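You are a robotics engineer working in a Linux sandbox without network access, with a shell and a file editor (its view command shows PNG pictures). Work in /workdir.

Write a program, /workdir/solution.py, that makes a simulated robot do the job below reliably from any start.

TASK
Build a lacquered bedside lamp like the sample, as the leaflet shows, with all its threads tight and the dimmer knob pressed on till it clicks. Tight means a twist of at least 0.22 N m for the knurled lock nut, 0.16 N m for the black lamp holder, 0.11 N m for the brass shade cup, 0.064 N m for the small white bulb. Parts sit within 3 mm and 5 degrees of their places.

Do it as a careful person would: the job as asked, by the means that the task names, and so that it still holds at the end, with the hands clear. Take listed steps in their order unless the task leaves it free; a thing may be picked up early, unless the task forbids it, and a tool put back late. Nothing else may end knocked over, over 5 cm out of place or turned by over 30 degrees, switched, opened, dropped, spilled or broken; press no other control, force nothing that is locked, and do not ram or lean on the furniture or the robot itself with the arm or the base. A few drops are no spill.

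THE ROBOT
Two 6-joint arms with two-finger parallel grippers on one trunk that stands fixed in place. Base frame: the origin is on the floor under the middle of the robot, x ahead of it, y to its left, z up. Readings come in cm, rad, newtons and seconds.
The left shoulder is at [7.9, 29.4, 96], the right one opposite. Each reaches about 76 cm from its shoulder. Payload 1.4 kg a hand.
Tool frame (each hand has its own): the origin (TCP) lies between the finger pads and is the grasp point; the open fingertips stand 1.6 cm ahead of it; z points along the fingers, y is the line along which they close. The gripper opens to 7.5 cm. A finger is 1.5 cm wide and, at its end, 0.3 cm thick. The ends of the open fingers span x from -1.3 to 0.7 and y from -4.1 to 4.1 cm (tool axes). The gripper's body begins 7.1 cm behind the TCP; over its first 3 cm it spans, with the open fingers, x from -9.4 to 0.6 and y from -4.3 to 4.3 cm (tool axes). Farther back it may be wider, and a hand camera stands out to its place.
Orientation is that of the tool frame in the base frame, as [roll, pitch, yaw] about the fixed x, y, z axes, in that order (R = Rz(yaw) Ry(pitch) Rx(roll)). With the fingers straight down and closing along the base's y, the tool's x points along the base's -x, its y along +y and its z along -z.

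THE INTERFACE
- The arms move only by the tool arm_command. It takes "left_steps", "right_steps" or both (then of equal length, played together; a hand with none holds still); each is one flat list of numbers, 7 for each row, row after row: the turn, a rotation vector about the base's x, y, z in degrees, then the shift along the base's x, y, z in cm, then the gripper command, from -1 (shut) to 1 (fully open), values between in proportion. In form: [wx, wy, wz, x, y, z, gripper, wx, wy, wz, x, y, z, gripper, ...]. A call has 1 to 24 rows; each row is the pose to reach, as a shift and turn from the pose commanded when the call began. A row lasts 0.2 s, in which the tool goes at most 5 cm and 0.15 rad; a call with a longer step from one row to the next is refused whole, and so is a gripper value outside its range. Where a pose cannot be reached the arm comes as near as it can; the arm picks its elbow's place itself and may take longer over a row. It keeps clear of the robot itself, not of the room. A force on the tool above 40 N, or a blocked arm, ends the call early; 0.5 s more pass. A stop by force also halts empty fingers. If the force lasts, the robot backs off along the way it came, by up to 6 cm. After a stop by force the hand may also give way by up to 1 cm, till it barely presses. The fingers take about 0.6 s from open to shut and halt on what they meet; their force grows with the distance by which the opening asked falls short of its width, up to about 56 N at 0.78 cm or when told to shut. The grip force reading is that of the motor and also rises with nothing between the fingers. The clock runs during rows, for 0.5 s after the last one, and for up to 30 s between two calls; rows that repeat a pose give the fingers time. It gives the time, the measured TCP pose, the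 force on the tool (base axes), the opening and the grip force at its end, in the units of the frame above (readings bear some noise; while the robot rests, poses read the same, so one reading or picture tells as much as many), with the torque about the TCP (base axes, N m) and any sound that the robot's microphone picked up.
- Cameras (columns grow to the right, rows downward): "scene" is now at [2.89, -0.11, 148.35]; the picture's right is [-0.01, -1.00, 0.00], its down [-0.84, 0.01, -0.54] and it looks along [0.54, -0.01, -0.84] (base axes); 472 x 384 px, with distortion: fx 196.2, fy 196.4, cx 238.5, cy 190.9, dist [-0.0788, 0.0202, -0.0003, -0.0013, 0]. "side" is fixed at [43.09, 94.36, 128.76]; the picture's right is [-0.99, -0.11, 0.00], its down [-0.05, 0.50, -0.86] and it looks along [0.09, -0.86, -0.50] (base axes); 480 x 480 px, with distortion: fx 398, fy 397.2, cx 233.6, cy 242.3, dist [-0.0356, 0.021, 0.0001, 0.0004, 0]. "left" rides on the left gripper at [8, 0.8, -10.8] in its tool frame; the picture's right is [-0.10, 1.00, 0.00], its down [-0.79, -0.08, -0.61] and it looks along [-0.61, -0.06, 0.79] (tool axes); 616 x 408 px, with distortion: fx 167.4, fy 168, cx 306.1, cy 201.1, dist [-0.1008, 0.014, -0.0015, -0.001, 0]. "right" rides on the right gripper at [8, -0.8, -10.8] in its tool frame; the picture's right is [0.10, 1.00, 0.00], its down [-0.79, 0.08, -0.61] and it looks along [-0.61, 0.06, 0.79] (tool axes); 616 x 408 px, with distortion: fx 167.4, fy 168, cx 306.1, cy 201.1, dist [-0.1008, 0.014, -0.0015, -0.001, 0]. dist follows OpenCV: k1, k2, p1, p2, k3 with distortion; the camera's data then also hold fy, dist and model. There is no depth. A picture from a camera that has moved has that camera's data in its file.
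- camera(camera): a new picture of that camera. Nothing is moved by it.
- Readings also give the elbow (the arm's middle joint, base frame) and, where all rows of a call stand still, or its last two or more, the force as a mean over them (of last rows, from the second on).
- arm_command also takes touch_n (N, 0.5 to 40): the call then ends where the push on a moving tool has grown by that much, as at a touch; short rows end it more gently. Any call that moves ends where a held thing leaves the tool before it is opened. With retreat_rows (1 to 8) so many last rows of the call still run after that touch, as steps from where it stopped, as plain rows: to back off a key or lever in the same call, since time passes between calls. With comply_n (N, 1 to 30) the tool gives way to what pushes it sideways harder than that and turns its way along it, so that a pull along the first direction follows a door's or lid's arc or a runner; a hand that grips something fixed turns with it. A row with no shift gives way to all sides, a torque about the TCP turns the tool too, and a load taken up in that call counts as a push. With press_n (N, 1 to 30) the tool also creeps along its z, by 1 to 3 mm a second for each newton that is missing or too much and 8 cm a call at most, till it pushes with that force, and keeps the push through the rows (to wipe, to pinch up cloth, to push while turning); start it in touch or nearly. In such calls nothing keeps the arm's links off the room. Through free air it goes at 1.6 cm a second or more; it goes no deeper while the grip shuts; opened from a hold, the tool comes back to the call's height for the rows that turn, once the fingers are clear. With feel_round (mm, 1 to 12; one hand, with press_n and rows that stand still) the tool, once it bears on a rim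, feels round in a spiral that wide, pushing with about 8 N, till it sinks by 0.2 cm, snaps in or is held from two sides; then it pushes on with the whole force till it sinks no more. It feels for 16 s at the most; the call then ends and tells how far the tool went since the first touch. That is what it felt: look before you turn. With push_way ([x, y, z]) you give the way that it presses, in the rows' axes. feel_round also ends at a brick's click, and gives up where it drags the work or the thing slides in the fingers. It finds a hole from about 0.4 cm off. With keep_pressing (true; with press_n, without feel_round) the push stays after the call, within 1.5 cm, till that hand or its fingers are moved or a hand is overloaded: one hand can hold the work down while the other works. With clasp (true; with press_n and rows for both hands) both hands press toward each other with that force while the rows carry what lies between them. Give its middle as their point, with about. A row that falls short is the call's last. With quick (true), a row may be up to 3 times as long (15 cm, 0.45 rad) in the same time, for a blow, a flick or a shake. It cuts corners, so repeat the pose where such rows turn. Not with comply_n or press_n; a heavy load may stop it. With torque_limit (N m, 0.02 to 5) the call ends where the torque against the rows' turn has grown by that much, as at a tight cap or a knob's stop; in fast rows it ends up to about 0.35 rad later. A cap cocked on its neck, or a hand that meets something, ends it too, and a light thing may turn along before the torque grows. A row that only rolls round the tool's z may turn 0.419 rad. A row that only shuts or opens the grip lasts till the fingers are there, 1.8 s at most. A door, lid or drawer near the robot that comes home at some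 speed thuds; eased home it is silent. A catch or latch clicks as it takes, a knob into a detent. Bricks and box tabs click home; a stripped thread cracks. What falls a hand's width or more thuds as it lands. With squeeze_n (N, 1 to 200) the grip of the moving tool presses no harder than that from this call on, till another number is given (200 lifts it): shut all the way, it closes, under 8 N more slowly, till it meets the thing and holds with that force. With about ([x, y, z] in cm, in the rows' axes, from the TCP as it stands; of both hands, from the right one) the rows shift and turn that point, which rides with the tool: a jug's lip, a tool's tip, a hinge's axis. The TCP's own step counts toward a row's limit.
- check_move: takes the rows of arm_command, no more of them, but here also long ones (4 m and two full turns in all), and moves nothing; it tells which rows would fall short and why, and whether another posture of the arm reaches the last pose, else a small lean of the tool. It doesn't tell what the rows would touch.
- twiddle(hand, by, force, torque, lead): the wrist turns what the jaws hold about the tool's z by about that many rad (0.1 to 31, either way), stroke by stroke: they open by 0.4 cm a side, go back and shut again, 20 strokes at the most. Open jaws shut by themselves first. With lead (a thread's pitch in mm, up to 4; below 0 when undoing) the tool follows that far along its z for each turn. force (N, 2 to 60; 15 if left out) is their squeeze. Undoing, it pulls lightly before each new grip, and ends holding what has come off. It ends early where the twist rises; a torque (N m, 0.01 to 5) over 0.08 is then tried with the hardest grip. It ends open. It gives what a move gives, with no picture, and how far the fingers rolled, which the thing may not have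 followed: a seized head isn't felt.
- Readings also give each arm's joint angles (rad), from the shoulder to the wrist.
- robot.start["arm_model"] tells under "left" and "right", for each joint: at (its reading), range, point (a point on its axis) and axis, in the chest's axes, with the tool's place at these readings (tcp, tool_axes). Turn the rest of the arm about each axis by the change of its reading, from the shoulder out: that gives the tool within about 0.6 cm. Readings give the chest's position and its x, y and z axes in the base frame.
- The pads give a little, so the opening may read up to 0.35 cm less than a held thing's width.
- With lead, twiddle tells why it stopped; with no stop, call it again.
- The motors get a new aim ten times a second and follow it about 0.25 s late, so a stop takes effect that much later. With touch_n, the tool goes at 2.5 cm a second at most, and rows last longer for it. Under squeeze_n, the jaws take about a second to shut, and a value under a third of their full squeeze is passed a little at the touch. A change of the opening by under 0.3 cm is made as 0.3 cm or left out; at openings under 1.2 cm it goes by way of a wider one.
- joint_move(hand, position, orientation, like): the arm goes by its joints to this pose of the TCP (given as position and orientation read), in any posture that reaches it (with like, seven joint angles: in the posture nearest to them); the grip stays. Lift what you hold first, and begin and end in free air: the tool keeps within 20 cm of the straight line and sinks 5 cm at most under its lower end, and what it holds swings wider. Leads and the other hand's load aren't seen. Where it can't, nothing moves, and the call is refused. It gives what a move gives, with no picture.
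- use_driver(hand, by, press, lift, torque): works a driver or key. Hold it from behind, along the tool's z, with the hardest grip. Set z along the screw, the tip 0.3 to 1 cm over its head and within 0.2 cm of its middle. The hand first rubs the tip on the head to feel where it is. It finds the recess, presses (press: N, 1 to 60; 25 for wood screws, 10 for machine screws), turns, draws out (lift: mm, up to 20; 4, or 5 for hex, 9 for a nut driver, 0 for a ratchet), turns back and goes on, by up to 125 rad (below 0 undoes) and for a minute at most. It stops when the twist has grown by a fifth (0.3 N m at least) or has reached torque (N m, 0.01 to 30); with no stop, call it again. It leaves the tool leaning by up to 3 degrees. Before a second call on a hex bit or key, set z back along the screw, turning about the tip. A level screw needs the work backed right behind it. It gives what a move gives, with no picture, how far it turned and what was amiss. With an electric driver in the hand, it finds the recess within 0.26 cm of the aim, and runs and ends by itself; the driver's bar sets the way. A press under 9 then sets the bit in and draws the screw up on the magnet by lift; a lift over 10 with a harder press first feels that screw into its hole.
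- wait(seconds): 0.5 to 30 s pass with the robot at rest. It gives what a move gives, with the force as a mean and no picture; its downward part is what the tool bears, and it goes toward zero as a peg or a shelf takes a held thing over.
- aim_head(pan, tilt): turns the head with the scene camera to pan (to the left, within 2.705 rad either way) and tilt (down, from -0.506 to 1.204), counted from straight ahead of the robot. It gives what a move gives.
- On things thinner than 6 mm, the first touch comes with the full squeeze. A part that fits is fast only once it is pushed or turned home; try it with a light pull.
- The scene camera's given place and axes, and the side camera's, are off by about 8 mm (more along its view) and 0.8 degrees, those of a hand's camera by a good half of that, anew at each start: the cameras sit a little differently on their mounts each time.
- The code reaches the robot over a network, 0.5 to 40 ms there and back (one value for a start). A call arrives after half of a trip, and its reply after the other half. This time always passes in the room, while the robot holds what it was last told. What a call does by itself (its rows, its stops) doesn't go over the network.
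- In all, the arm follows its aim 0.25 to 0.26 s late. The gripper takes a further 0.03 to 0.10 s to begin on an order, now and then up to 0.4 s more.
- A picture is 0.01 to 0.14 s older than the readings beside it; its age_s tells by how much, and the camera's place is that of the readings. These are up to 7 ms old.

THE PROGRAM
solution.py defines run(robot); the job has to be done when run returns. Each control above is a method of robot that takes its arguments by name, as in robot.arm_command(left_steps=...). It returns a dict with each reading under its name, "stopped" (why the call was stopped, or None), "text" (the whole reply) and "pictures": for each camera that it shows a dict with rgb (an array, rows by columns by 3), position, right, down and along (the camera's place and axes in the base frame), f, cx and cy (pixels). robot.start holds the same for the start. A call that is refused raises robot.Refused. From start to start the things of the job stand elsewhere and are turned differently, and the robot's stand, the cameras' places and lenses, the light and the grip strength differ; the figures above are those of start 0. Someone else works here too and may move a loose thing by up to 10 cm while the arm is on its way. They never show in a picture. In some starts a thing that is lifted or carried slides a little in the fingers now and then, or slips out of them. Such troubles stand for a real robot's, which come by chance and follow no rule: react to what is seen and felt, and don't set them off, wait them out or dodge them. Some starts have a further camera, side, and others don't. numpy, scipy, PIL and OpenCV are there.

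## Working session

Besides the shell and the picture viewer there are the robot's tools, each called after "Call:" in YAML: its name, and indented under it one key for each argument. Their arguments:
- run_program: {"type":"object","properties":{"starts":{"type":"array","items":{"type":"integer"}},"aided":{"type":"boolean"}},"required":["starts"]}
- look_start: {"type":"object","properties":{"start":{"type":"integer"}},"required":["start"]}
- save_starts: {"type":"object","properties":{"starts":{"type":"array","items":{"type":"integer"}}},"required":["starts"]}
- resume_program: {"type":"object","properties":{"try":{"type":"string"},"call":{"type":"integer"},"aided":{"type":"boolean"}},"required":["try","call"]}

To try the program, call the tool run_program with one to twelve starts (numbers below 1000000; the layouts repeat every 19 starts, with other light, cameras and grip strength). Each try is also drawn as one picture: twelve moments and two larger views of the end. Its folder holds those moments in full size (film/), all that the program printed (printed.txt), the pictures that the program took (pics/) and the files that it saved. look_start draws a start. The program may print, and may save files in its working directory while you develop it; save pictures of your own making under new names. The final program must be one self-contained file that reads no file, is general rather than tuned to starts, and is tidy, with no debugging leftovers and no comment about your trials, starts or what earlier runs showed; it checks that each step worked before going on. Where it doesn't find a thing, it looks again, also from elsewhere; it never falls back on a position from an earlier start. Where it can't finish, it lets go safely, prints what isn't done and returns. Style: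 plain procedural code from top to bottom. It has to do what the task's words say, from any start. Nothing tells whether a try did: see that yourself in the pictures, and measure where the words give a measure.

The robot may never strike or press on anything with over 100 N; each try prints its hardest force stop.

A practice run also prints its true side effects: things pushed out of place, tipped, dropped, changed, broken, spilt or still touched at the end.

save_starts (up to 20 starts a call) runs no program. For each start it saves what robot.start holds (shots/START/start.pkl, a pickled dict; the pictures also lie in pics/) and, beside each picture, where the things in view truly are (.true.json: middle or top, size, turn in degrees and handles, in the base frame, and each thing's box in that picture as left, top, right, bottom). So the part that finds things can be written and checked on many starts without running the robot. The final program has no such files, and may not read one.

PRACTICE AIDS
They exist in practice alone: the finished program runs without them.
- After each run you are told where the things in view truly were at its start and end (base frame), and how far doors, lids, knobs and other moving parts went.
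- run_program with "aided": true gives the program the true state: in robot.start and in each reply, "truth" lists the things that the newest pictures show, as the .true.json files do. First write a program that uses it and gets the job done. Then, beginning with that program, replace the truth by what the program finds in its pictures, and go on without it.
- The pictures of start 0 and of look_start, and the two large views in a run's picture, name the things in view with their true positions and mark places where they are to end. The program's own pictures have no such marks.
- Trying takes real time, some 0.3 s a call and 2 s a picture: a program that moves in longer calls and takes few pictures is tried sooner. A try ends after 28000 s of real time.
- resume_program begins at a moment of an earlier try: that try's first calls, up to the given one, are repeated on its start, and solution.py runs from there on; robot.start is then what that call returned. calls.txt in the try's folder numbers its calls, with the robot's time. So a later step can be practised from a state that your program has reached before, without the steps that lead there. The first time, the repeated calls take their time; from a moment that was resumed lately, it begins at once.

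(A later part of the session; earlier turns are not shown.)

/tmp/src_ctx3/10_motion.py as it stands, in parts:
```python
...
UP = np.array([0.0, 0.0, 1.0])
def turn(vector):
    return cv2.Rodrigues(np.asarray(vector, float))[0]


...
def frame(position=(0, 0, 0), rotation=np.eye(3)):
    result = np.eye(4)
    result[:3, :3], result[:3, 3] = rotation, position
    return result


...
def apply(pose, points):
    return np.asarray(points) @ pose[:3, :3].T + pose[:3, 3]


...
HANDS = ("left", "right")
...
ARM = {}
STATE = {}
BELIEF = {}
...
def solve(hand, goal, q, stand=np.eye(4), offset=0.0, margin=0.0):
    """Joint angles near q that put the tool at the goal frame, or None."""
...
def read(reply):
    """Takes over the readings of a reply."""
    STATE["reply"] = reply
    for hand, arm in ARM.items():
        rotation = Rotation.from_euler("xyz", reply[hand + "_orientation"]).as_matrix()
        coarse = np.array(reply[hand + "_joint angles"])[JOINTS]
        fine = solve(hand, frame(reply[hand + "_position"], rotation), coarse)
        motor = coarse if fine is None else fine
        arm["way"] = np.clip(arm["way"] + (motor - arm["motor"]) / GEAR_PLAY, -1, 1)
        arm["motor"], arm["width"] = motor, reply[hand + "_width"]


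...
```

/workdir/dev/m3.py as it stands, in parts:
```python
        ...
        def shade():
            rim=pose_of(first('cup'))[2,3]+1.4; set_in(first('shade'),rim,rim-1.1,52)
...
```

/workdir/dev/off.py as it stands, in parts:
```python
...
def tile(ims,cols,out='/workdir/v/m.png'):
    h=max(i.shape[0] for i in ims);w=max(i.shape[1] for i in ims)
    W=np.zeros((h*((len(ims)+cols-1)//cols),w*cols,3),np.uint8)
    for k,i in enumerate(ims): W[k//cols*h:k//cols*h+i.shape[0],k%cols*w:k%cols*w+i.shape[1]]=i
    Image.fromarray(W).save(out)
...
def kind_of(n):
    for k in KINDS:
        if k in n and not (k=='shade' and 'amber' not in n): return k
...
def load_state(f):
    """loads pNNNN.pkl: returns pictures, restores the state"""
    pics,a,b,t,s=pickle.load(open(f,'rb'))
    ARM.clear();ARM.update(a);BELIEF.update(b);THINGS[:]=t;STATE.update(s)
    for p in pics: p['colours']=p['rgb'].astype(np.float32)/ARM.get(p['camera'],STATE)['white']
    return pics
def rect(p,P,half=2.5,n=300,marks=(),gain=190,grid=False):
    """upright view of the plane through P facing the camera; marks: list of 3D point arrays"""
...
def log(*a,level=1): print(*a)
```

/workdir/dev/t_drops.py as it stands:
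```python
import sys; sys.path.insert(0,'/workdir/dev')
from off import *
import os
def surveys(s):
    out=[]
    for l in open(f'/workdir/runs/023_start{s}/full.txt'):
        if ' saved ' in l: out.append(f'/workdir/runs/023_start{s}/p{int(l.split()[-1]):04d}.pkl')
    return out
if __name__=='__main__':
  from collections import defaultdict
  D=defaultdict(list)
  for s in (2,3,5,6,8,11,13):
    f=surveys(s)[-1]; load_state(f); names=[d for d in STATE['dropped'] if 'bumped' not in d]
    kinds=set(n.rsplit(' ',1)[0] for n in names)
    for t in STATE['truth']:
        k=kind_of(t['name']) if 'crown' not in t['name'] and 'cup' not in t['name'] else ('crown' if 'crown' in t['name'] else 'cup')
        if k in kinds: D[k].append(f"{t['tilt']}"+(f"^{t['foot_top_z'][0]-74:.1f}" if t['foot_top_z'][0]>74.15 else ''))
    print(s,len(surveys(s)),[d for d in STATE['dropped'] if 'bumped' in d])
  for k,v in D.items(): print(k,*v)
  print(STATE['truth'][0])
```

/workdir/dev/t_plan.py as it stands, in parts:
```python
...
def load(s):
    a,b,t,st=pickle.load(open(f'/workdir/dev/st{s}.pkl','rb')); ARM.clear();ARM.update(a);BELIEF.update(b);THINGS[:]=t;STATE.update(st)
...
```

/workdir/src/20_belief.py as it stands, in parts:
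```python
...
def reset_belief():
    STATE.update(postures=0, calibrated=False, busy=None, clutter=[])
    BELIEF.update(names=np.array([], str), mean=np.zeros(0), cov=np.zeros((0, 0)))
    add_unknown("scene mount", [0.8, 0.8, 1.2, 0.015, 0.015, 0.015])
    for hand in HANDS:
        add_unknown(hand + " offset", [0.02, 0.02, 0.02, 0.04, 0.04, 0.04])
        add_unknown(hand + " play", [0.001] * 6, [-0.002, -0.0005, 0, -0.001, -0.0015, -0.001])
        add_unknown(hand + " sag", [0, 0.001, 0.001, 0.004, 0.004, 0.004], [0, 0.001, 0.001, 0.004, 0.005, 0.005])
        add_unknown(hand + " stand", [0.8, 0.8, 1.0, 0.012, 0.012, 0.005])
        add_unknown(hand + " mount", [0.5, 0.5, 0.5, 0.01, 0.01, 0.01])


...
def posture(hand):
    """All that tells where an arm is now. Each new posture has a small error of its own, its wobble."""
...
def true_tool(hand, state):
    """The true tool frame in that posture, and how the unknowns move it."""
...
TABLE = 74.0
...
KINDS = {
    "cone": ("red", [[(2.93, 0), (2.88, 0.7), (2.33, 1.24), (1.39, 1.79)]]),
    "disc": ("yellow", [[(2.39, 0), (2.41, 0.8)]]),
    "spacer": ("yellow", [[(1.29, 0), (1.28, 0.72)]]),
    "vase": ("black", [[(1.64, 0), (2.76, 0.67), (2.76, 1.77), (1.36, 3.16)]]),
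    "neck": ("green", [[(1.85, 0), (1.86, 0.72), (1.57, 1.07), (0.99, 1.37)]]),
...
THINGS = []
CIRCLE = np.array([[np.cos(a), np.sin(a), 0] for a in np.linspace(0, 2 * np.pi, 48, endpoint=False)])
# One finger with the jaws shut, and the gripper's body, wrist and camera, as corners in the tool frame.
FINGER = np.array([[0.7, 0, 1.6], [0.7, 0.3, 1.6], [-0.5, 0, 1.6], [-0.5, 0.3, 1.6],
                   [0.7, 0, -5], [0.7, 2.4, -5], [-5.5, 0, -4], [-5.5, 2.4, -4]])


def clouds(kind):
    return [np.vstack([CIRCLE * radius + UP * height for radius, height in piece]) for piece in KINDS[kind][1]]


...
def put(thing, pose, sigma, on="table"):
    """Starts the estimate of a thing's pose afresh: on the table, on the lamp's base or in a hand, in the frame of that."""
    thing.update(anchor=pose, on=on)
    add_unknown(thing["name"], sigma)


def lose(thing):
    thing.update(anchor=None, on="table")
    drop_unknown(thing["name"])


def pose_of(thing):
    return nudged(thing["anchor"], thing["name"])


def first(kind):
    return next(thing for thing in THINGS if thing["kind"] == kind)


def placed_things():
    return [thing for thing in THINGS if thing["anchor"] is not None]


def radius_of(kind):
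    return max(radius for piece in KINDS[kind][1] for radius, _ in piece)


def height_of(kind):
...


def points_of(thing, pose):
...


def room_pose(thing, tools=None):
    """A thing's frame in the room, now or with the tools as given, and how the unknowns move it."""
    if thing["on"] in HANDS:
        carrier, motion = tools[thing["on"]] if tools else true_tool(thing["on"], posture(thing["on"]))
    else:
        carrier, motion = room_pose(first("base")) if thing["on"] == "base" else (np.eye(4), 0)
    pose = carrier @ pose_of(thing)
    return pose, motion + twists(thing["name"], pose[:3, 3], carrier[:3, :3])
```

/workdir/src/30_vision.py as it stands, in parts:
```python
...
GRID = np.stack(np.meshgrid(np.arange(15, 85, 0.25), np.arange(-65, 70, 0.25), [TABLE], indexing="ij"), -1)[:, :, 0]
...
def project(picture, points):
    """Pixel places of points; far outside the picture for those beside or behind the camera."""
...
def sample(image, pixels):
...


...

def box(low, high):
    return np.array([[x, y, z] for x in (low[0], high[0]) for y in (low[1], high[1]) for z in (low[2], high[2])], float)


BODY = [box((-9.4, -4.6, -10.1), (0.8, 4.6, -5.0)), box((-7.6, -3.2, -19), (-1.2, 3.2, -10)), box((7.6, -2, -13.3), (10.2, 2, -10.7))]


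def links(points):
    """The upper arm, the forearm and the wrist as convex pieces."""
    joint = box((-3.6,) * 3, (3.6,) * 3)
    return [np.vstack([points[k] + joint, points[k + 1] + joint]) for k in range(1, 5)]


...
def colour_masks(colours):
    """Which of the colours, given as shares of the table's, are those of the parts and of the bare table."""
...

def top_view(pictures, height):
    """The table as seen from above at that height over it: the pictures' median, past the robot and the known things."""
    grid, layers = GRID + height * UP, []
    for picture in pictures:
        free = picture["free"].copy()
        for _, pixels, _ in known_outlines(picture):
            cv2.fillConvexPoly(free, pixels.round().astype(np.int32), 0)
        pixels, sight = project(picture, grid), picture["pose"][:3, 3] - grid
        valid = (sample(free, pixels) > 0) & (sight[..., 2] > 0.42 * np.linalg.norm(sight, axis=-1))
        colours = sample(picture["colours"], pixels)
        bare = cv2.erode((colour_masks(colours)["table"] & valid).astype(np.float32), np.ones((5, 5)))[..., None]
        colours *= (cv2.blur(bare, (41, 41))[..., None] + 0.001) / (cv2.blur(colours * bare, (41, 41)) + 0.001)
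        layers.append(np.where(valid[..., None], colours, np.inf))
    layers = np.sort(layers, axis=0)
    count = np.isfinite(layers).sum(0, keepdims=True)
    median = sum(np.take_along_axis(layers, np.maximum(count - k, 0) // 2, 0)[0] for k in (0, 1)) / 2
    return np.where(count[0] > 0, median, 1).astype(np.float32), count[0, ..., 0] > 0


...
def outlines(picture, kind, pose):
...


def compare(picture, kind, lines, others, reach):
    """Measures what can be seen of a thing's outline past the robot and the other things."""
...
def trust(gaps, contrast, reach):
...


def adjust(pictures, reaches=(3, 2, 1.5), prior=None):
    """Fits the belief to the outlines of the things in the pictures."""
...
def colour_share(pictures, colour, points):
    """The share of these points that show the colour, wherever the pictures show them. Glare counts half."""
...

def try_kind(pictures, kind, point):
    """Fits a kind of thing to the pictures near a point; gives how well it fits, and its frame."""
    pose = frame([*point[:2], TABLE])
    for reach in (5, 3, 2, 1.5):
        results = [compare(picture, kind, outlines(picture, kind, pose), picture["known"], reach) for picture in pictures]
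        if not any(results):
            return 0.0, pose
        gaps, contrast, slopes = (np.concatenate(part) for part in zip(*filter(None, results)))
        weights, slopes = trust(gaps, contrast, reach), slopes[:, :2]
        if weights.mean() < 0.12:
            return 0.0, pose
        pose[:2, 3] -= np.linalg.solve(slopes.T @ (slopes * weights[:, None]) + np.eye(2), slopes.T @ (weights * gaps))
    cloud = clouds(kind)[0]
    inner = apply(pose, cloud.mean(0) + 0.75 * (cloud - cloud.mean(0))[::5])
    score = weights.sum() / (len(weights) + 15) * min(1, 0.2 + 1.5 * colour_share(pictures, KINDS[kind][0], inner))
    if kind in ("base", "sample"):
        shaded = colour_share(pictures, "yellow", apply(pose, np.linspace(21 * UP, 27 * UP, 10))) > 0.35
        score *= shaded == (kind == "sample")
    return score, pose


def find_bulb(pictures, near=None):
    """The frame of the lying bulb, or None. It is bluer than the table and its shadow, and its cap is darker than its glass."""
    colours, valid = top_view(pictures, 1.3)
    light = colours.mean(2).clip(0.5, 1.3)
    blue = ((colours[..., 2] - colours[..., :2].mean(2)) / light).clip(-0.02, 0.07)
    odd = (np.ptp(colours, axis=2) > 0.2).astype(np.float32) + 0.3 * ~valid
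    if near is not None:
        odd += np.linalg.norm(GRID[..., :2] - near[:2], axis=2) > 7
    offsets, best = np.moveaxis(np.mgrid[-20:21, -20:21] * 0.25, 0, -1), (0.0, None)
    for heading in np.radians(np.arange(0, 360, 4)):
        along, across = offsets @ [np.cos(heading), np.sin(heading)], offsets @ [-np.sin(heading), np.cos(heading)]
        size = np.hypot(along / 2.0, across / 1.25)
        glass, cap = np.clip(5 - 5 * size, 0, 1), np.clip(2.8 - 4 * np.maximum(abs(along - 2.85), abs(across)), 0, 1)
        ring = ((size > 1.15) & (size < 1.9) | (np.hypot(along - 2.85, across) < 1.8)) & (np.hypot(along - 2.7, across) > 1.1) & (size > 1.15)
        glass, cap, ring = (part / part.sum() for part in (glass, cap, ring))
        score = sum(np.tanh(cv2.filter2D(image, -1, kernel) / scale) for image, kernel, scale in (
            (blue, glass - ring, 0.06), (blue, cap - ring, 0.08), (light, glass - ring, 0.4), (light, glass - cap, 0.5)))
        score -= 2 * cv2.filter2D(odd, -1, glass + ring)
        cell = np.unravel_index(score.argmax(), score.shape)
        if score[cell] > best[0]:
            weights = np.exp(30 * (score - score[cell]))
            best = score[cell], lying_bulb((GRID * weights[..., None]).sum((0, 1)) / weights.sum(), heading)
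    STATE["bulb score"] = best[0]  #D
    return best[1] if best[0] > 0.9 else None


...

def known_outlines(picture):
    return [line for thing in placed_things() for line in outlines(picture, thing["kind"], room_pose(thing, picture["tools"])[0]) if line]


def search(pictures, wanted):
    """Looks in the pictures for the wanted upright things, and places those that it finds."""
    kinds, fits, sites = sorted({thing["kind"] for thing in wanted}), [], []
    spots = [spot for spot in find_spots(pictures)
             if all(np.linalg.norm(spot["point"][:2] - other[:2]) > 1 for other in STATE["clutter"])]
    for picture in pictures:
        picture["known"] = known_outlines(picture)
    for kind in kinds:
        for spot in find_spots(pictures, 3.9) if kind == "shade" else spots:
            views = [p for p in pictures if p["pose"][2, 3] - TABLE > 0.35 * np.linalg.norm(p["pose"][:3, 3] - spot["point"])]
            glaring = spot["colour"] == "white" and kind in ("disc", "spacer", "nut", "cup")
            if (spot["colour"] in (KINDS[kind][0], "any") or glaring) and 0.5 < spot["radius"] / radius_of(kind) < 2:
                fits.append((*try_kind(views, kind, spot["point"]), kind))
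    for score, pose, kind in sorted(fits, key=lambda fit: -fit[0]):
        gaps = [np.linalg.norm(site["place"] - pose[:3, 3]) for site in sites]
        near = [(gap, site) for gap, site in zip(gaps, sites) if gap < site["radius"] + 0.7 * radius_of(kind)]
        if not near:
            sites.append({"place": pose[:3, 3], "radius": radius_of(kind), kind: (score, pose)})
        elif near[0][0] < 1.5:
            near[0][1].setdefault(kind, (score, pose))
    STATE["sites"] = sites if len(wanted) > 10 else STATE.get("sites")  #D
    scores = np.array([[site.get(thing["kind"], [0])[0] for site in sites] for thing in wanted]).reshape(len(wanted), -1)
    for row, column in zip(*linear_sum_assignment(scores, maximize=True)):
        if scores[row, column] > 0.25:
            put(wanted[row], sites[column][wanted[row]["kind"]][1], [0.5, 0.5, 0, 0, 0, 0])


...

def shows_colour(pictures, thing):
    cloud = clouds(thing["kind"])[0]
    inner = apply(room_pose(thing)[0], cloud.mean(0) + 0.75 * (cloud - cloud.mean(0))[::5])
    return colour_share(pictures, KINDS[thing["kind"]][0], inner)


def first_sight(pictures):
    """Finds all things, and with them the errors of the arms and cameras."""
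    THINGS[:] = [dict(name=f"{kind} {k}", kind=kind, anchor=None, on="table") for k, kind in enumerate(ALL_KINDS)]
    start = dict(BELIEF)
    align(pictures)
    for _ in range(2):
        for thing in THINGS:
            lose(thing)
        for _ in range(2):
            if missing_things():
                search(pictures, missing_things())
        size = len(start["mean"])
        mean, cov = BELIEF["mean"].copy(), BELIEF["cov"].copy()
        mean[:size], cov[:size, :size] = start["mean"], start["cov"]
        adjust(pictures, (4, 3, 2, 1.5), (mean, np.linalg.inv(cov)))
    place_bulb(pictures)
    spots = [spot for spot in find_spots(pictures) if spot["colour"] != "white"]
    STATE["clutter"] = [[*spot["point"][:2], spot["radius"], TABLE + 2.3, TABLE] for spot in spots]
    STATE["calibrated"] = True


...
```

```bash
cd /workdir && cp -r src src_ctx5 && python3 - <<'E'
p='src/10_motion.py'; s=open(p).read()
s=s.replace('''    STATE["reply"] = reply
    for hand''','''    STATE["reply"] = reply
    STATE["heard"] = STATE.get("heard", "") + str(reply.get("heard") or "")
    for hand''')
open(p,'w').write(s)

p='src/20_belief.py'; s=open(p).read()
s=s.replace('STATE.update(postures=0, calibrated=False, busy=None, clutter=[])','STATE.update(postures=0, calibrated=False, busy=None, clutter=[], chance=np.random.default_rng(0), retries=0)')
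s=s.replace('''# One finger with the jaws shut, and the gripper's body, wrist and camera, as corners in the tool frame.
FINGER = np.array([[0.7, 0, 1.6], [0.7, 0.3, 1.6], [-0.5, 0, 1.6], [-0.5, 0.3, 1.6],
                   [0.7, 0, -5], [0.7, 2.4, -5], [-5.5, 0, -4], [-5.5, 2.4, -4]])
''','''# One finger with the jaws shut, and the gripper's body, wrist and camera, as corners in the tool frame.
FINGER = np.array([[0.7, 0, 1.6], [0.7, 0.3, 1.6], [-0.5, 0, 1.6], [-0.5, 0.3, 1.6],
                   [0.7, 0, -5], [0.7, 2.4, -5], [-5.5, 0, -4], [-5.5, 2.4, -4]])
BODY = [np.array([[x, y, z] for x, z in profile for y in (-half_width, half_width)]) for half_width, profile in (
    (4.6, [(0.8, -5), (-7, -5), (-9.4, -6.8), (-9.4, -10.1), (0.8, -10.1)]),
    (3.2, [(-1.2, -10), (-7.6, -10), (-7.6, -19), (-1.2, -19)]),
    (2.3, [(8.8, -10.4), (10.0, -12.1), (8.2, -13.5), (7.0, -11.6)]))]
''')
s=s.replace('''def placed_things():
    return [thing for thing in THINGS if thing["anchor"] is not None]
''','''def placed_things():
    return [thing for thing in THINGS if (first("base") if thing["on"] == "base" else thing)["anchor"] is not None]


def held_thing(hand):
    return next((thing for thing in THINGS if thing["on"] == hand), None)
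''')
s=s.replace('''def room_pose(thing, tools=None):
    """A thing's frame in the room, now or with the tools as given, and how the unknowns move it."""
    if thing["on"] in HANDS:
        carrier, motion = tools[thing["on"]] if tools else true_tool(thing["on"], posture(thing["on"]))
    else:
        carrier, motion = room_pose(first("base")) if thing["on"] == "base" else (np.eye(4), 0)
''','''def carrier_of(thing, tools=None):
    """The frame of what a thing is on, now or with the tools as given, and how the unknowns move it."""
    if thing["on"] in HANDS:
        return tools[thing["on"]] if tools else true_tool(thing["on"], posture(thing["on"]))
    return room_pose(first("base")) if thing["on"] == "base" else (np.eye(4), 0)


def room_pose(thing, tools=None):
    """A thing's frame in the room, and how the unknowns move it."""
    carrier, motion = carrier_of(thing, tools)
''')
open(p,'w').write(s)

p='src/30_vision.py'; s=open(p).read()
s=s.replace('''def box(low, high):
    return np.array([[x, y, z] for x in (low[0], high[0]) for y in (low[1], high[1]) for z in (low[2], high[2])], float)


BODY = [box((-9.4, -4.6, -10.1), (0.8, 4.6, -5.0)), box((-7.6, -3.2, -19), (-1.2, 3.2, -10)), box((7.6, -2, -13.3), (10.2, 2, -10.7))]


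''','')
s=s.replace('''    joint = box((-3.6,) * 3, (3.6,) * 3)
''','''    joint = 3.6 * np.array([[x, y, z] for x in (-1, 1) for y in (-1, 1) for z in (-1, 1)])
''')
s=s.replace('''        free = picture["free"].copy()
        for _, pixels, _ in known_outlines(picture):
            cv2.fillConvexPoly(free, pixels.round().astype(np.int32), 0)
        pixels, sight = project(picture, grid), picture["pose"][:3, 3] - grid
        valid = (sample(free, pixels) > 0) & (sight[..., 2] > 0.42 * np.linalg.norm(sight, axis=-1))
''','''        pixels, valid = seen_from_above(picture, grid, [line for _, line in known_outlines(picture)])
''')
s=s.replace('''def top_view(pictures, height):''','''def seen_from_above(picture, points, lines):
    """The pixel places of points, and which of them the picture shows steeply enough, past the robot and those outlines."""
    free = picture["free"].copy()
    for _, pixels, _ in lines:
        cv2.fillConvexPoly(free, pixels.round().astype(np.int32), 0)
    pixels, sight = project(picture, points), picture["pose"][:3, 3] - points
    return pixels, (sample(free, pixels) > 0) & (sight[..., 2] > 0.42 * np.linalg.norm(sight, axis=-1))


def top_view(pictures, height):''')
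a=s.index('def try_kind('); b=s.index('def find_bulb(')
s=s[:a]+'''def shows_colour(pictures, kind, pose):
    cloud = clouds(kind)[0]
    return colour_share(pictures, KINDS[kind][0], apply(pose, cloud.mean(0) + 0.75 * (cloud - cloud.mean(0))[::5]))


def known_outlines(picture, leave_out=None):
    """The colour and outline of each piece of the known things."""
    return [(KINDS[thing["kind"]][0], line) for thing in placed_things() if thing is not leave_out
            for line in outlines(picture, thing["kind"], room_pose(thing, picture["tools"])[0]) if line]


def hiding(picture, kind, pose):
    """The known outlines within which that of a thing in this frame cannot be made out."""
    cloud, eye = apply(pose, clouds(kind)[0]), picture["pose"][:3, 3]
    distance, lowest = np.linalg.norm(cloud.mean(0) - eye), cloud[:, 2].min()
    return [line for colour, line in picture["known"] if colour == KINDS[kind][0]
            or line[0][:, 2].max() > lowest + 0.5 and np.linalg.norm(line[0] - eye, axis=1).min() < distance]


def fit_outline(pictures, kind, pose, freedom, reaches=(5, 3, 2, 1.5)):
    """Shifts and turns a frame, as the columns of freedom allow, till a thing of that kind fits the pictures.

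    Gives how well it fits then, and the frame."""
    others = [hiding(picture, kind, pose) for picture in pictures]
    for reach in reaches:
        results = [compare(picture, kind, outlines(picture, kind, pose), lines, reach) for picture, lines in zip(pictures, others)]
        if not any(results):
            return 0.0, pose
        gaps, contrast, slopes = (np.concatenate(part) for part in zip(*filter(None, results)))
        weights = trust(gaps, contrast, reach)
        if weights.mean() < 0.12:
            return 0.0, pose
        slopes = np.c_[slopes[:, :3], slopes[:, 3:] - np.cross(pose[:3, 3], slopes[:, :3])] @ freedom
        step = -freedom @ np.linalg.solve(slopes.T @ (slopes * weights[:, None]) + np.eye(6), slopes.T @ (weights * gaps))
        pose = frame(pose[:3, 3] + step[:3], turn(step[3:]) @ pose[:3, :3])
    return weights.sum() / (len(weights) + 15) * min(1, 0.2 + 1.5 * shows_colour(pictures, kind, pose)), pose


def best_of(fits):
    return max(fits, key=lambda fit: fit[0], default=(0.0, None))


def try_kind(pictures, kind, point):
    """Fits an upright thing on the table near a point. The sample differs from the bare base by its shade."""
    score, pose = fit_outline(pictures, kind, frame([*point[:2], TABLE]), np.diag([1.0, 1, 0, 0, 0, 0]))
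    if kind in ("base", "sample") and score > 0 and not STATE["calibrated"]:
        shaded = colour_share(pictures, "yellow", apply(pose, np.linspace(21 * UP, 27 * UP, 10))) > 0.35
        score *= shaded == (kind == "sample")
    return score, pose


def follow_up(pictures, thing, sigma):
    """Looks round about a thing's believed place, in case it has moved by about sigma. Gives how well it fits the pictures."""
    carrier, pose = carrier_of(thing)[0], room_pose(thing)[0]
    freedom = np.kron(np.eye(2), carrier[:3, :3]) * sigma
    for picture in pictures:
        picture["known"] = known_outlines(picture, thing)
    near = fit_outline(pictures, thing["kind"], pose, 0.2 * freedom, (3, 2, 1.5))
    far = best_of(fit_outline(pictures, thing["kind"], pose, freedom, (reach, reach, 5, 3, 2, 1.5)) for reach in (6, 12))
    log("    follow", thing["name"], near[0], far[0], (np.linalg.inv(pose) @ far[1])[:3, 2:].T.ravel(), level=2)  #D
    if far[0] < near[0] + 0.08:
        return near[0]
    log("  MOVED", thing["name"], near[0], far[0], far[1][:3, 3] - pose[:3, 3], far[1][:3, 2], level=0)  #D
    put(thing, np.linalg.inv(carrier) @ far[1], 0.3 * np.array(sigma), thing["on"])
    return far[0]


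def coloured_places(pictures, kind):
    """The points over the table, the likeliest first, round which most pictures show a kind's colour and no known thing has it."""
    colour, heights = KINDS[kind][0], np.array([0.6, 1.5, 3.0, 4.0])
    grid = GRID[::2, ::2] + heights[:, None, None, None] * UP
    votes, count = np.zeros(grid.shape[:3], np.float32), np.full(grid.shape[:3], 0.7, np.float32)
    for picture in pictures:
        shown = np.maximum(colour_masks(picture["colours"])[colour], 0.5 * (picture["colours"].min(2) > 1.15)).astype(np.float32)
        for k, layer in enumerate(grid):
            pixels, valid = seen_from_above(picture, layer, [
                line for other_colour, line in picture["known"] if other_colour == colour or line[0][:, 2].max() > TABLE + heights[k]])
            votes[k] += valid * sample(shown, pixels)
            count[k] += valid
    size = radius_of(kind)
    scores = np.array([cv2.GaussianBlur(layer, (0, 0), size) - 0.6 * cv2.GaussianBlur(layer, (0, 0), 4 * size) for layer in votes / count])
    scores *= STATE["table"][::2, ::2]
    places = []
    while scores.max() > 0.1 and len(places) < 4:
        places.append(grid[np.unravel_index(scores.argmax(), scores.shape)])
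        scores[np.linalg.norm((grid - places[-1])[..., :2], axis=-1) < 1.5 * size + 1] = 0
    return places


def resting_pose(kind, point, tilt, heading, floor=TABLE):
    """The frame of a thing that lies on a floor with its middle over a point and its axis tilted toward a heading."""
    pose = frame(rotation=Rotation.from_euler("ZY", [heading, tilt], degrees=True).as_matrix())
    points = apply(pose, np.vstack(clouds(kind)))
    pose[:3, 3] = np.r_[point[:2] - 0.5 * height_of(kind) * pose[:2, 2], floor - points[:, 2].min()]
    return pose


def find_fallen(pictures, thing):
    """Looks for a thing in any way that it may have come to rest: upright, upside down, on its side, or on or against another."""
    kind, fits = thing["kind"], []
    for picture in pictures:
        picture["known"] = known_outlines(picture)
    flat, free = np.array([1, 1, 0, 0, 0, 0]), np.array([1, 1, 0.5, 0.15, 0.15, 0.15])
    for point in coloured_places(pictures, kind):
        views = [picture for picture in pictures if colour_share([picture], KINDS[kind][0], point + 0.5 * CIRCLE[::8]) > 0.2]
        views = sorted(views, key=lambda picture: np.linalg.norm(picture["pose"][:3, 3] - point))[:8]
        floor = max(TABLE, point[2] - height_of(kind) / 2)
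        starts = [(resting_pose(kind, point, tilt, 0), flat, 0.03 * (tilt > 0)) for tilt in (0, 180)]
        starts += [(resting_pose(kind, point, tilt, 0, floor), free, 0.08 + 0.03 * (tilt > 0)) for tilt in (0, 180)]
        starts += [(resting_pose(kind, point, tilt, heading), free, 0.1) for tilt in (35, 90, 140) for heading in range(0, 360, 45)]
        for pose, freedom, doubt in starts:
            score, pose = fit_outline(views, kind, pose, np.diag(freedom), (7, 5, 4, 3, 2, 1.5))
            if points_of(thing, pose)[:, 2].min() > TABLE - 0.35:
                fits.append((score - doubt, pose, 0.3 * freedom))
    STATE["fits"] = fits  #D
    score, *found = best_of(fits)
    log("  fallen", thing["name"], score, found[0] is not None and (found[0][:3, 3], found[0][:3, 2]), level=0)  #D
    if score > 0.3:
        put(thing, *found)


'''+s[b:]
a=s.index('def known_outlines(picture):'); b=s.index('def search(')
s=s[:a]+s[b:]
a=s.index('def shows_colour(pictures, thing):'); b=s.index('def first_sight(')
s=s[:a]+s[b:]
s=s.replace('''    STATE["calibrated"] = True
''','''    STATE["table"] = colour_masks(top_view(pictures, 0)[0])["table"]
    STATE["calibrated"] = True
''')
open(p,'w').write(s)
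E
cat dev/t_survey.py; cat > dev/t_fallen.py <<'E'
import sys; sys.path.insert(0,'/workdir/dev')
from t_drops import *
import off
off.log=lambda *a,**k: None
def kind2(n): return 'crown' if 'crown' in n else 'cup' if 'cup' in n else kind_of(n)
def cases(s):
    pics=load_state(f'/workdir/runs/023_start{s}/'+sorted(f for f in os.listdir(f'/workdir/runs/023_start{s}') if f.startswith('p0'))[0])
    ck=pickle.load(open(glob.glob(f'/workdir/runs/023_start{s}/ck*.pkl')[0],'rb'))
    seen=set(); table=None
    for f in surveys(s):
        pics=load_state(f); adjust(pics)
        lost=[t for t in THINGS if t['anchor'] is None]
        T=[]
        for t in STATE['truth']:
            if all(np.linalg.norm(np.array(t['centre'])-u['centre'])>0.8 for u in T): T.append(t)
        used={}
        for p in pics: p['known']=known_outlines(p)
        for t in T:
            k=kind2(t['name']); c=np.array(t['centre'])
            if any(u['kind']==k and np.linalg.norm(apply(pose_of(u),height_of(k)/2*UP)-c)<2 for u in placed_things()): continue
            u=next((u for u in lost if u['kind']==k and u['anchor'] is None),None)
            if u is None or c[2]<70: continue
            hs=range(0,360,30) if 8<t['tilt']<172 else (0,)
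            sc,pose=best_of(fit_outline(pics,k,resting_pose(k,c,t['tilt'],h,t['foot_top_z'][0]),np.diag([1,1,0,0,0,.3]),(7,5,3,2,1.5)) for h in hs)
            put(u,pose,[.1,.1,0,0,0,0]); used[u['name']]=(t,pose,sc)
        if table is None: table=colour_masks(top_view(pics,0)[0])['table']
        STATE['table']=table
        for u in lost:
            if u['name'] in used and u['kind']!='bulb':
                t,pose,sc=used[u['name']]; key=(u['kind'],*np.round(t['centre']))
                if key in seen: continue
                seen.add(key); lose(u)
                yield f,pics,u,t,pose,sc
                put(u,pose,[.1,.1,0,0,0,0])
if __name__=='__main__':
  for s in map(int,sys.argv[1:]):
    n=0
    for f,pics,u,t,pose,sc in cases(s):
        t0=time.time(); find_fallen(pics,u); k=u['kind']; mid=height_of(k)/2*UP; n+=1
        fits=STATE['fits']
        if u['anchor'] is None: print(s,f[-8:-4],k,t['centre'],t['tilt'],'MISSED',round(sc,2),round(best_of(fits)[0],2)); continue
        P=pose_of(u); d=np.linalg.norm(apply(P,mid)-apply(pose,mid)); dot=P[:3,2]@pose[:3,2]
        sym=k in('disc','spacer','nut','cup','shade','knob') or 'bead' in k
        ang=np.degrees(np.arccos(min(1,abs(dot) if sym else dot)))
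        opp=best_of([x for x in fits if x[1][:3,2]@P[:3,2]<-0.7])[0]
        if d>0.3 or ang>8 or not sym or t['tilt'] not in (0,180) or t['foot_top_z'][0]>74.1: print(s,f[-8:-4],k,t['centre'],t['tilt'],'BAD' if d>0.3 or ang>8 else 'ok',round(d,2),round(ang),'true',round(sc,2),'best',round(best_of(fits)[0],2),'opp',round(opp,2),round(time.time()-t0,1))
    print(s,n,'cases')
E
(timeout 560 python3 dev/t_fallen.py 2 3 5 > /tmp/a.txt 2>&1 &) ; timeout 560 python3 dev/t_fallen.py 6 8 13 > /tmp/b.txt 2>&1; cat /tmp/a.txt /tmp/b.txt
```

```text
exec(open('/workdir/dev/off.py').read())
for s in map(int,sys.argv[1:]):
    t=time.time();pics=survey_pictures(s);first_sight(pics)
    print('start',s,round(time.time()-t),*check(s),'bulb',round(float(STATE['bulb score']),2))
    m=[]
    for site in STATE['sites']:
        sc=sorted([(round(float(v[0]),2),k) for k,v in site.items() if k in KINDS],reverse=True)
        used=any(np.linalg.norm(pose_of(t)[:2,3]-site['place'][:2])<1 for t in placed_things())
        if (used and (sc[0][0]<.45 or len(sc)>1 and sc[1][0]>.7*sc[0][0])) or (not used and sc[0][0]>.2): m.append(('' if used else 'X')+str(sc[:2]))
    print('    ',*m)
    for p in pics: p.pop('known',None)
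    pickle.dump((pics,THINGS,BELIEF,ARM),open(f'/tmp/sv{s}.pkl','wb'))
2 0107 nut [37.4, -4.7, 77.7] 2 BAD 36.67 18 true 0.0 best 0.34 opp 0.33 3.4
2 0183 cone [40.4, -4.6, 75.6] 14 ok 0.19 1 true 0.5 best 0.55 opp 0.32 5.0
2 0183 vase [68.4, -3.9, 75.6] 180 MISSED 0.61 0.13
2 0183 nut [40.2, -7.1, 74.4] 180 MISSED 0.31 0.29
2 0259 disc [39.9, 40.7, 74.4] 0 BAD 23.51 0 true 0.72 best 0.76 opp 0.74 4.0
2 0259 crown [44.4, -18.0, 75.0] 0 ok 0.01 0 true 0.65 best 0.61 opp 0.51 6.3
2 0335 neck [58.0, -29.5, 74.7] 0 MISSED 0.27 0.22
2 0335 holder [46.8, 11.2, 75.4] 99 BAD 0.98 101 true 0.35 best 0.69 opp 0.33 8.3
2 14 cases
3 0105 vase [34.6, 3.8, 75.6] 0 MISSED 0.63 0.16
3 0182 holder [59.6, -43.1, 77.9] 99 MISSED 0.21 0.18
3 0262 cup [36.1, -17.8, 77.4] 2 BAD 16.29 2 true 0.0 best 0.61 opp 0.57 4.2
3 0262 crown [49.5, 13.0, 75.0] 0 BAD 2.02 23 true 0.16 best 0.47 opp 0.29 6.1
3 0334 blue bead [34.7, 39.0, 74.9] 0 BAD 33.51 0 true 0.0 best 0.7 opp 0.61 5.6
3 0334 neck [62.9, -31.3, 74.7] 0 ok 0.02 0 true 0.32 best 0.51 opp 0.23 5.2
3 0414 cone [35.3, -9.8, 74.9] 0 ok 0.01 0 true 0.72 best 0.64 opp 0.25 4.9
3 0414 green bead [43.0, 30.1, 74.9] 0 BAD 20.59 0 true 0.0 best 0.71 opp 0.6 3.3
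3 0414 nut [29.2, -20.7, 74.4] 0 MISSED 0.0 0.28
3 0460 shade [54.8, -29.4, 77.9] 0 BAD 0.35 0 true 0.31 best 0.47 opp 0.39 5.6
3 15 cases
5 0099 vase [40.6, 35.9, 75.6] 0 BAD 1.51 0 true 0.12 best 0.69 opp 0.27 6.1
5 0099 red bead [64.0, 12.1, 75.2] 164 ok 0.25 2 true 0.61 best 0.58 opp 0.57 5.4
5 0198 cone [60.8, 5.9, 74.9] 0 ok 0.01 0 true 0.78 best 0.77 opp 0.29 5.4
5 0198 spacer [51.9, 29.7, 74.4] 180 BAD 1.26 0 true 0.16 best 0.69 opp 0.65 4.0
5 0269 green bead [52.1, 18.2, 74.9] 180 BAD 1.41 0 true 0.13 best 0.78 opp 0.7 4.4
5 0357 spacer [61.3, 6.2, 76.2] 180 BAD 26.23 0 true 0.16 best 0.67 opp 0.64 3.5
5 0357 holder [67.4, -0.7, 75.7] 0 ok 0.0 0 true 0.68 best 0.65 opp 0.35 9.0
5 0434 neck [36.7, -31.5, 74.7] 0 BAD 1.55 0 true 0.1 best 0.77 opp 0.5 5.6
5 0434 crown [43.0, -5.5, 75.0] 0 BAD 1.86 0 true 0.18 best 0.62 opp 0.53 6.0
5 16 cases
6 0122 cup [53.7, -21.6, 74.7] 0 BAD 0.75 0 true 0.28 best 0.65 opp 0.61 4.0
6 0197 crown [64.0, -0.7, 75.2] 4 MISSED 0.42 0.28
6 0257 red bead [38.5, 34.5, 78.8] 0 BAD 25.88 0 true 0.0 best 0.75 opp 0.64 5.3
6 0257 neck [34.0, -6.6, 74.7] 0 BAD 0.35 0 true 0.21 best 0.76 opp 0.25 3.7
6 0327 green bead [50.2, 17.5, 74.9] 0 BAD 18.73 0 true 0.0 best 0.75 opp 0.65 4.3
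6 0327 spacer [29.8, 49.8, 74.4] 0 BAD 94.15 8 true 0.0 best 0.31 opp 0.29 4.7
6 0327 shade [30.9, -14.1, 77.9] 0 BAD 6.79 90 true 0.0 best 0.5 opp 0.49 5.4
6 0404 cone [29.6, 8.8, 74.9] 0 BAD 8.68 0 true 0.0 best 0.77 opp 0.23 5.4
6 0404 vase [41.8, 18.0, 75.6] 0 MISSED 0.0 0.27
6 0404 disc [32.5, 21.4, 74.4] 0 BAD 12.53 0 true 0.0 best 0.74 opp 0.71 4.3
6 0463 spacer [47.8, 29.9, 74.4] 0 BAD 19.32 0 true 0.0 best 0.7 opp 0.67 4.7
6 0463 holder [28.4, -1.4, 75.7] 0 ok 0.02 0 true 0.6 best 0.61 opp 0.34 7.2
6 15 cases
8 0242 vase [42.4, 31.4, 75.6] 0 ok 0.01 0 true 0.71 best 0.7 opp 0.24 4.9
8 0242 neck [34.4, -2.4, 74.7] 180 ok 0.0 0 true 0.71 best 0.66 opp 0.51 4.9
8 0319 red bead [59.0, 29.6, 78.0] 1 BAD 9.39 1 true 0.03 best 0.69 opp 0.59 5.4
8 0319 holder [43.2, -29.6, 75.7] 0 BAD 33.24 99 true 0.0 best 0.6 opp 0.08 7.6
8 0319 crown [58.4, 13.3, 75.0] 0 MISSED 0.0 0.27
8 0390 spacer [33.0, 33.0, 74.4] 0 BAD 29.14 89 true 0.0 best 0.57 opp 0.56 4.6
8 0390 spacer [36.1, 42.0, 74.4] 0 BAD 32.36 89 true 0.0 best 0.57 opp 0.56 4.8
8 0390 shade [54.7, -27.7, 77.9] 0 BAD 11.18 84 true 0.0 best 0.49 opp 0.46 5.6
8 0434 cone [56.8, 44.1, 74.9] 0 BAD 22.95 0 true 0.0 best 0.77 opp 0.28 5.9
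8 15 cases
13 0108 disc [59.8, 27.2, 75.5] 30 BAD 0.42 8 true 0.53 best 0.57 opp 0.57 3.1
13 0108 shade [73.2, -20.9, 76.6] 87 ok 0.12 2 true 0.63 best 0.51 opp 0.51 5.1
13 0185 disc [59.2, 24.3, 75.5] 24 BAD 0.44 12 true 0.41 best 0.32 opp 0.31 3.7
13 0185 red bead [50.5, 19.9, 78.4] 1 BAD 11.59 1 true 0.0 best 0.71 opp 0.58 7.1
13 0262 cone [57.6, 29.1, 74.9] 0 ok 0.01 0 true 0.72 best 0.76 opp 0.24 5.4
13 0262 disc [60.0, 23.3, 75.3] 0 BAD 2.3 0 true 0.42 best 0.47 opp 0.44 3.6
13 0262 green bead [61.3, 58.8, 74.9] 0 BAD 0.31 3 true 0.6 best 0.56 opp 0.55 4.8
13 0262 vase [71.5, 11.9, 75.6] 180 MISSED 0.51 0.16
13 0340 holder [81.3, 3.8, 75.4] 99 BAD 1.75 42 true 0.36 best 0.6 opp 0.13 8.7
13 0407 spacer [60.8, 21.2, 74.4] 0 BAD 32.66 10 true 0.23 best 0.56 opp 0.55 3.4
13 0407 disc [61.0, 25.1, 74.4] 0 BAD 0.55 0 true 0.31 best 0.68 opp 0.65 2.4
13 0407 neck [62.2, -24.9, 74.7] 0 ok 0.04 0 true 0.52 best 0.67 opp 0.2 4.9
13 0407 crown [49.4, -13.5, 75.0] 0 ok 0.01 0 true 0.65 best 0.62 opp 0.52 6.3
13 17 cases
```

```bash
cd /workdir
python3 - <<'E'
p='dev/t_fallen.py'; s=open(p).read()
a=s.index('def cases('); b=s.index("if __name__")
s=s[:a]+'''def truth_at(L,call):
    T=[]
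    for c,name,kw,r,_ in L[::-1]:
        if c<=call and name=='camera':
            if kw['camera']!='right': break
            TT=r['truth']; TT=TT['things'] if isinstance(TT,dict) else TT
            T+=[t for t in TT if all(np.linalg.norm(np.array(t['centre'])-u['centre'])>0.5 for u in T)]
    return T
def cases(s):
    L=pickle.load(open(f'/workdir/runs/023_start{s}/log.pkl','rb'))
    f=glob.glob(f'/workdir/runs/023_start{s}/ck*.pkl')[0]; a,b,t,st=pickle.load(open(f,'rb'))
    ARM.update(a);BELIEF.update(b);THINGS[:]=t;STATE.update(st)
    P,Q=[],[]
    for t in truth_at(L,int(f.split('ck')[-1][:-4])):
        k=kind2(t['name']); c=[pose_of(u)[:2,3] for u in placed_things() if u['kind']==k and k!='bulb']
        if c:
            c=min(c,key=lambda x:np.linalg.norm(x-t['centre'][:2])); P.append([*t['centre'][:2],1]); Q.append(c)
    A=np.linalg.lstsq(np.array(P),np.array(Q),rcond=None)[0]
    seen=set(); table=None
    for f in surveys(s):
        pics=load_state(f); adjust(pics)
        lost=[t for t in THINGS if t['anchor'] is None]
        used={}
        for p in pics: p['known']=known_outlines(p)
        for t in truth_at(L,int(f[-8:-4])):
            k=kind2(t['name']); c=np.array(t['centre']); c[:2]=np.r_[c[:2],1]@A
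            if any(u['kind']==k and np.linalg.norm(apply(pose_of(u),height_of(k)/2*UP)-c)<1.5 for u in placed_things()): continue
            u=next((u for u in lost if u['kind']==k and u['anchor'] is None),None)
            if u is None or c[2]<70: continue
            hs=range(0,360,20) if 8<t['tilt']<172 else (0,)
            sc,pose=best_of(fit_outline(pics,k,resting_pose(k,c,t['tilt'],h,t['foot_top_z'][0]),np.diag([1,1,0,0,0,.3]),(5,3,2,1.5)) for h in hs)
            put(u,pose,[.1,.1,0,0,0,0]); used[u['name']]=(t,pose,sc)
        if table is None: table=colour_masks(top_view(pics,0)[0])['table']
        STATE['table']=table
        for u in lost:
            if u['name'] in used and u['kind']!='bulb':
                t,pose,sc=used[u['name']]; key=(u['kind'],*np.round(t['centre']))
                if key in seen: continue
                seen.add(key); lose(u)
                yield f,pics,u,t,pose,sc
                put(u,pose,[.1,.1,0,0,0,0])
'''+s[b:]
s=s.replace("if d>0.3 or ang>8 or not sym or","if d>0.3 or ang>8 or (not sym and opp>best_of(fits)[0]-0.15) or")
open(p,'w').write(s)
E
(timeout 570 python3 dev/t_fallen.py 2 3 5 11 > /tmp/a.txt 2>&1 &) ; timeout 570 python3 dev/t_fallen.py 6 8 13 > /tmp/b.txt 2>&1; sleep 60; cat /tmp/a.txt /tmp/b.txt
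```

```text
6 0197 crown [64.0, -0.7, 75.2] 4 MISSED 0.43 0.28
6 4 cases
8 0242 neck [34.4, -2.4, 74.7] 180 ok 0.01 0 true 0.72 best 0.66 opp 0.51 4.6
8 8 cases
13 0108 disc [59.8, 27.2, 75.5] 30 BAD 0.44 7 true 0.52 best 0.57 opp 0.57 2.9
13 0108 shade [73.2, -20.9, 76.6] 87 ok 0.11 2 true 0.63 best 0.51 opp 0.51 5.4
13 0262 disc [60.0, 23.3, 75.3] 0 BAD 1.08 0 true 0.44 best 0.38 opp 0.34 3.3
13 0262 vase [71.5, 11.9, 75.6] 180 MISSED 0.5 0.16
13 0340 holder [81.3, 3.8, 75.4] 99 BAD 1.17 153 true 0.35 best 0.6 opp 0.13 9.3
13 0407 crown [49.4, -13.5, 75.0] 0 ok 0.01 0 true 0.65 best 0.62 opp 0.52 6.5
13 15 cases
```

```bash
cd /workdir && cat /tmp/a.txt; pkill -f t_fallen; python3 - <<'E'
import pickle
L=pickle.load(open('/workdir/runs/023_start6/log.pkl','rb'))
for c,name,kw,r,_ in L:
    if 160<c<=197 and name=='camera':
        T=r['truth']; T=T['things'] if isinstance(T,dict) else T
        print(c,kw['camera'],len(T),[t['centre'] for t in T if 'crown' in t['name']])
E
```

```text
166 right 16 [[64.0, -0.7, 75.2]]
173 scene 16 [[64.0, -0.7, 75.2]]
175 left 16 [[64.0, -0.7, 75.2]]
177 left 16 [[64.0, -0.7, 75.2]]
179 left 16 [[64.0, -0.7, 75.2]]
181 left 16 [[64.0, -0.7, 75.2]]
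183 left 16 [[64.0, -0.7, 75.2]]
185 left 16 [[64.0, -0.7, 75.2]]
187 right 16 [[64.0, -0.7, 75.2]]
189 right 16 [[64.0, -0.7, 75.2]]
191 right 16 [[64.0, -0.7, 75.2]]
193 right 16 [[64.0, -0.7, 75.2]]
195 right 16 [[64.0, -0.7, 75.2]]
197 right 16 [[64.0, -0.7, 75.2]]
```

```bash
cd /workdir && cat > /tmp/d1.py <<'E'
import sys; sys.path.insert(0,'/workdir/dev')
from t_fallen import *
ims=[]
for s,call,kind in ((13,'0262','vase'),(6,'0197','crown'),(13,'0340','holder'),(13,'0262','disc')):
    for f,pics,u,t,pose,sc in cases(s):
        if call in f and u['kind']==kind:
            for p in pics: p['known']=known_outlines(p)
            print(kind,pose[:3,3],coloured_places(pics,kind))
            c=apply(pose,height_of(kind)/2*UP)
            vs=[p for p in pics if sample(p['free'],project(p,c[None]))[0,0]>0]
            vs=sorted(vs,key=lambda p:np.linalg.norm(p['pose'][:3,3]-c))
            ims+=[rect(p,c,6,200,[l[0] for l in outlines(p,kind,pose) if l]) for p in (vs+vs)[:6]]
            if kind=='vase': cv2.imwrite('/workdir/v/t.png',STATE['table'].astype(np.uint8)[::-1,::-1]*255)
            break
tile(ims,6)
E
python3 /tmp/d1.py
```

```text
vase [71.261 12.949 77.16 ] [array([ 81., -31.,  77.]), array([ 81. , -25.5,  77. ]), array([ 81.5, -13.5,  77. ]), array([ 83., -20.,  78.])]
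crown [62.677 -1.181 74.053] [array([ 68., -27.,  78.]), array([43.,  5., 77.]), array([ 69., -11.,  78.]), array([ 68. , -21.5,  78. ])]
holder [82.489  3.708 74.76 ] [array([81. ,  5. , 75.5]), array([ 79.5, -31.5,  77. ]), array([75.5, 16.5, 78. ]), array([ 81. , -12.5,  77. ])]
disc [59.635 24.211 74.9  ] [array([ 66., -45.,  77.]), array([ 72. , -45.5,  77. ]), array([59. , 23.5, 77. ]), array([ 41., -32.,  78.])]
```

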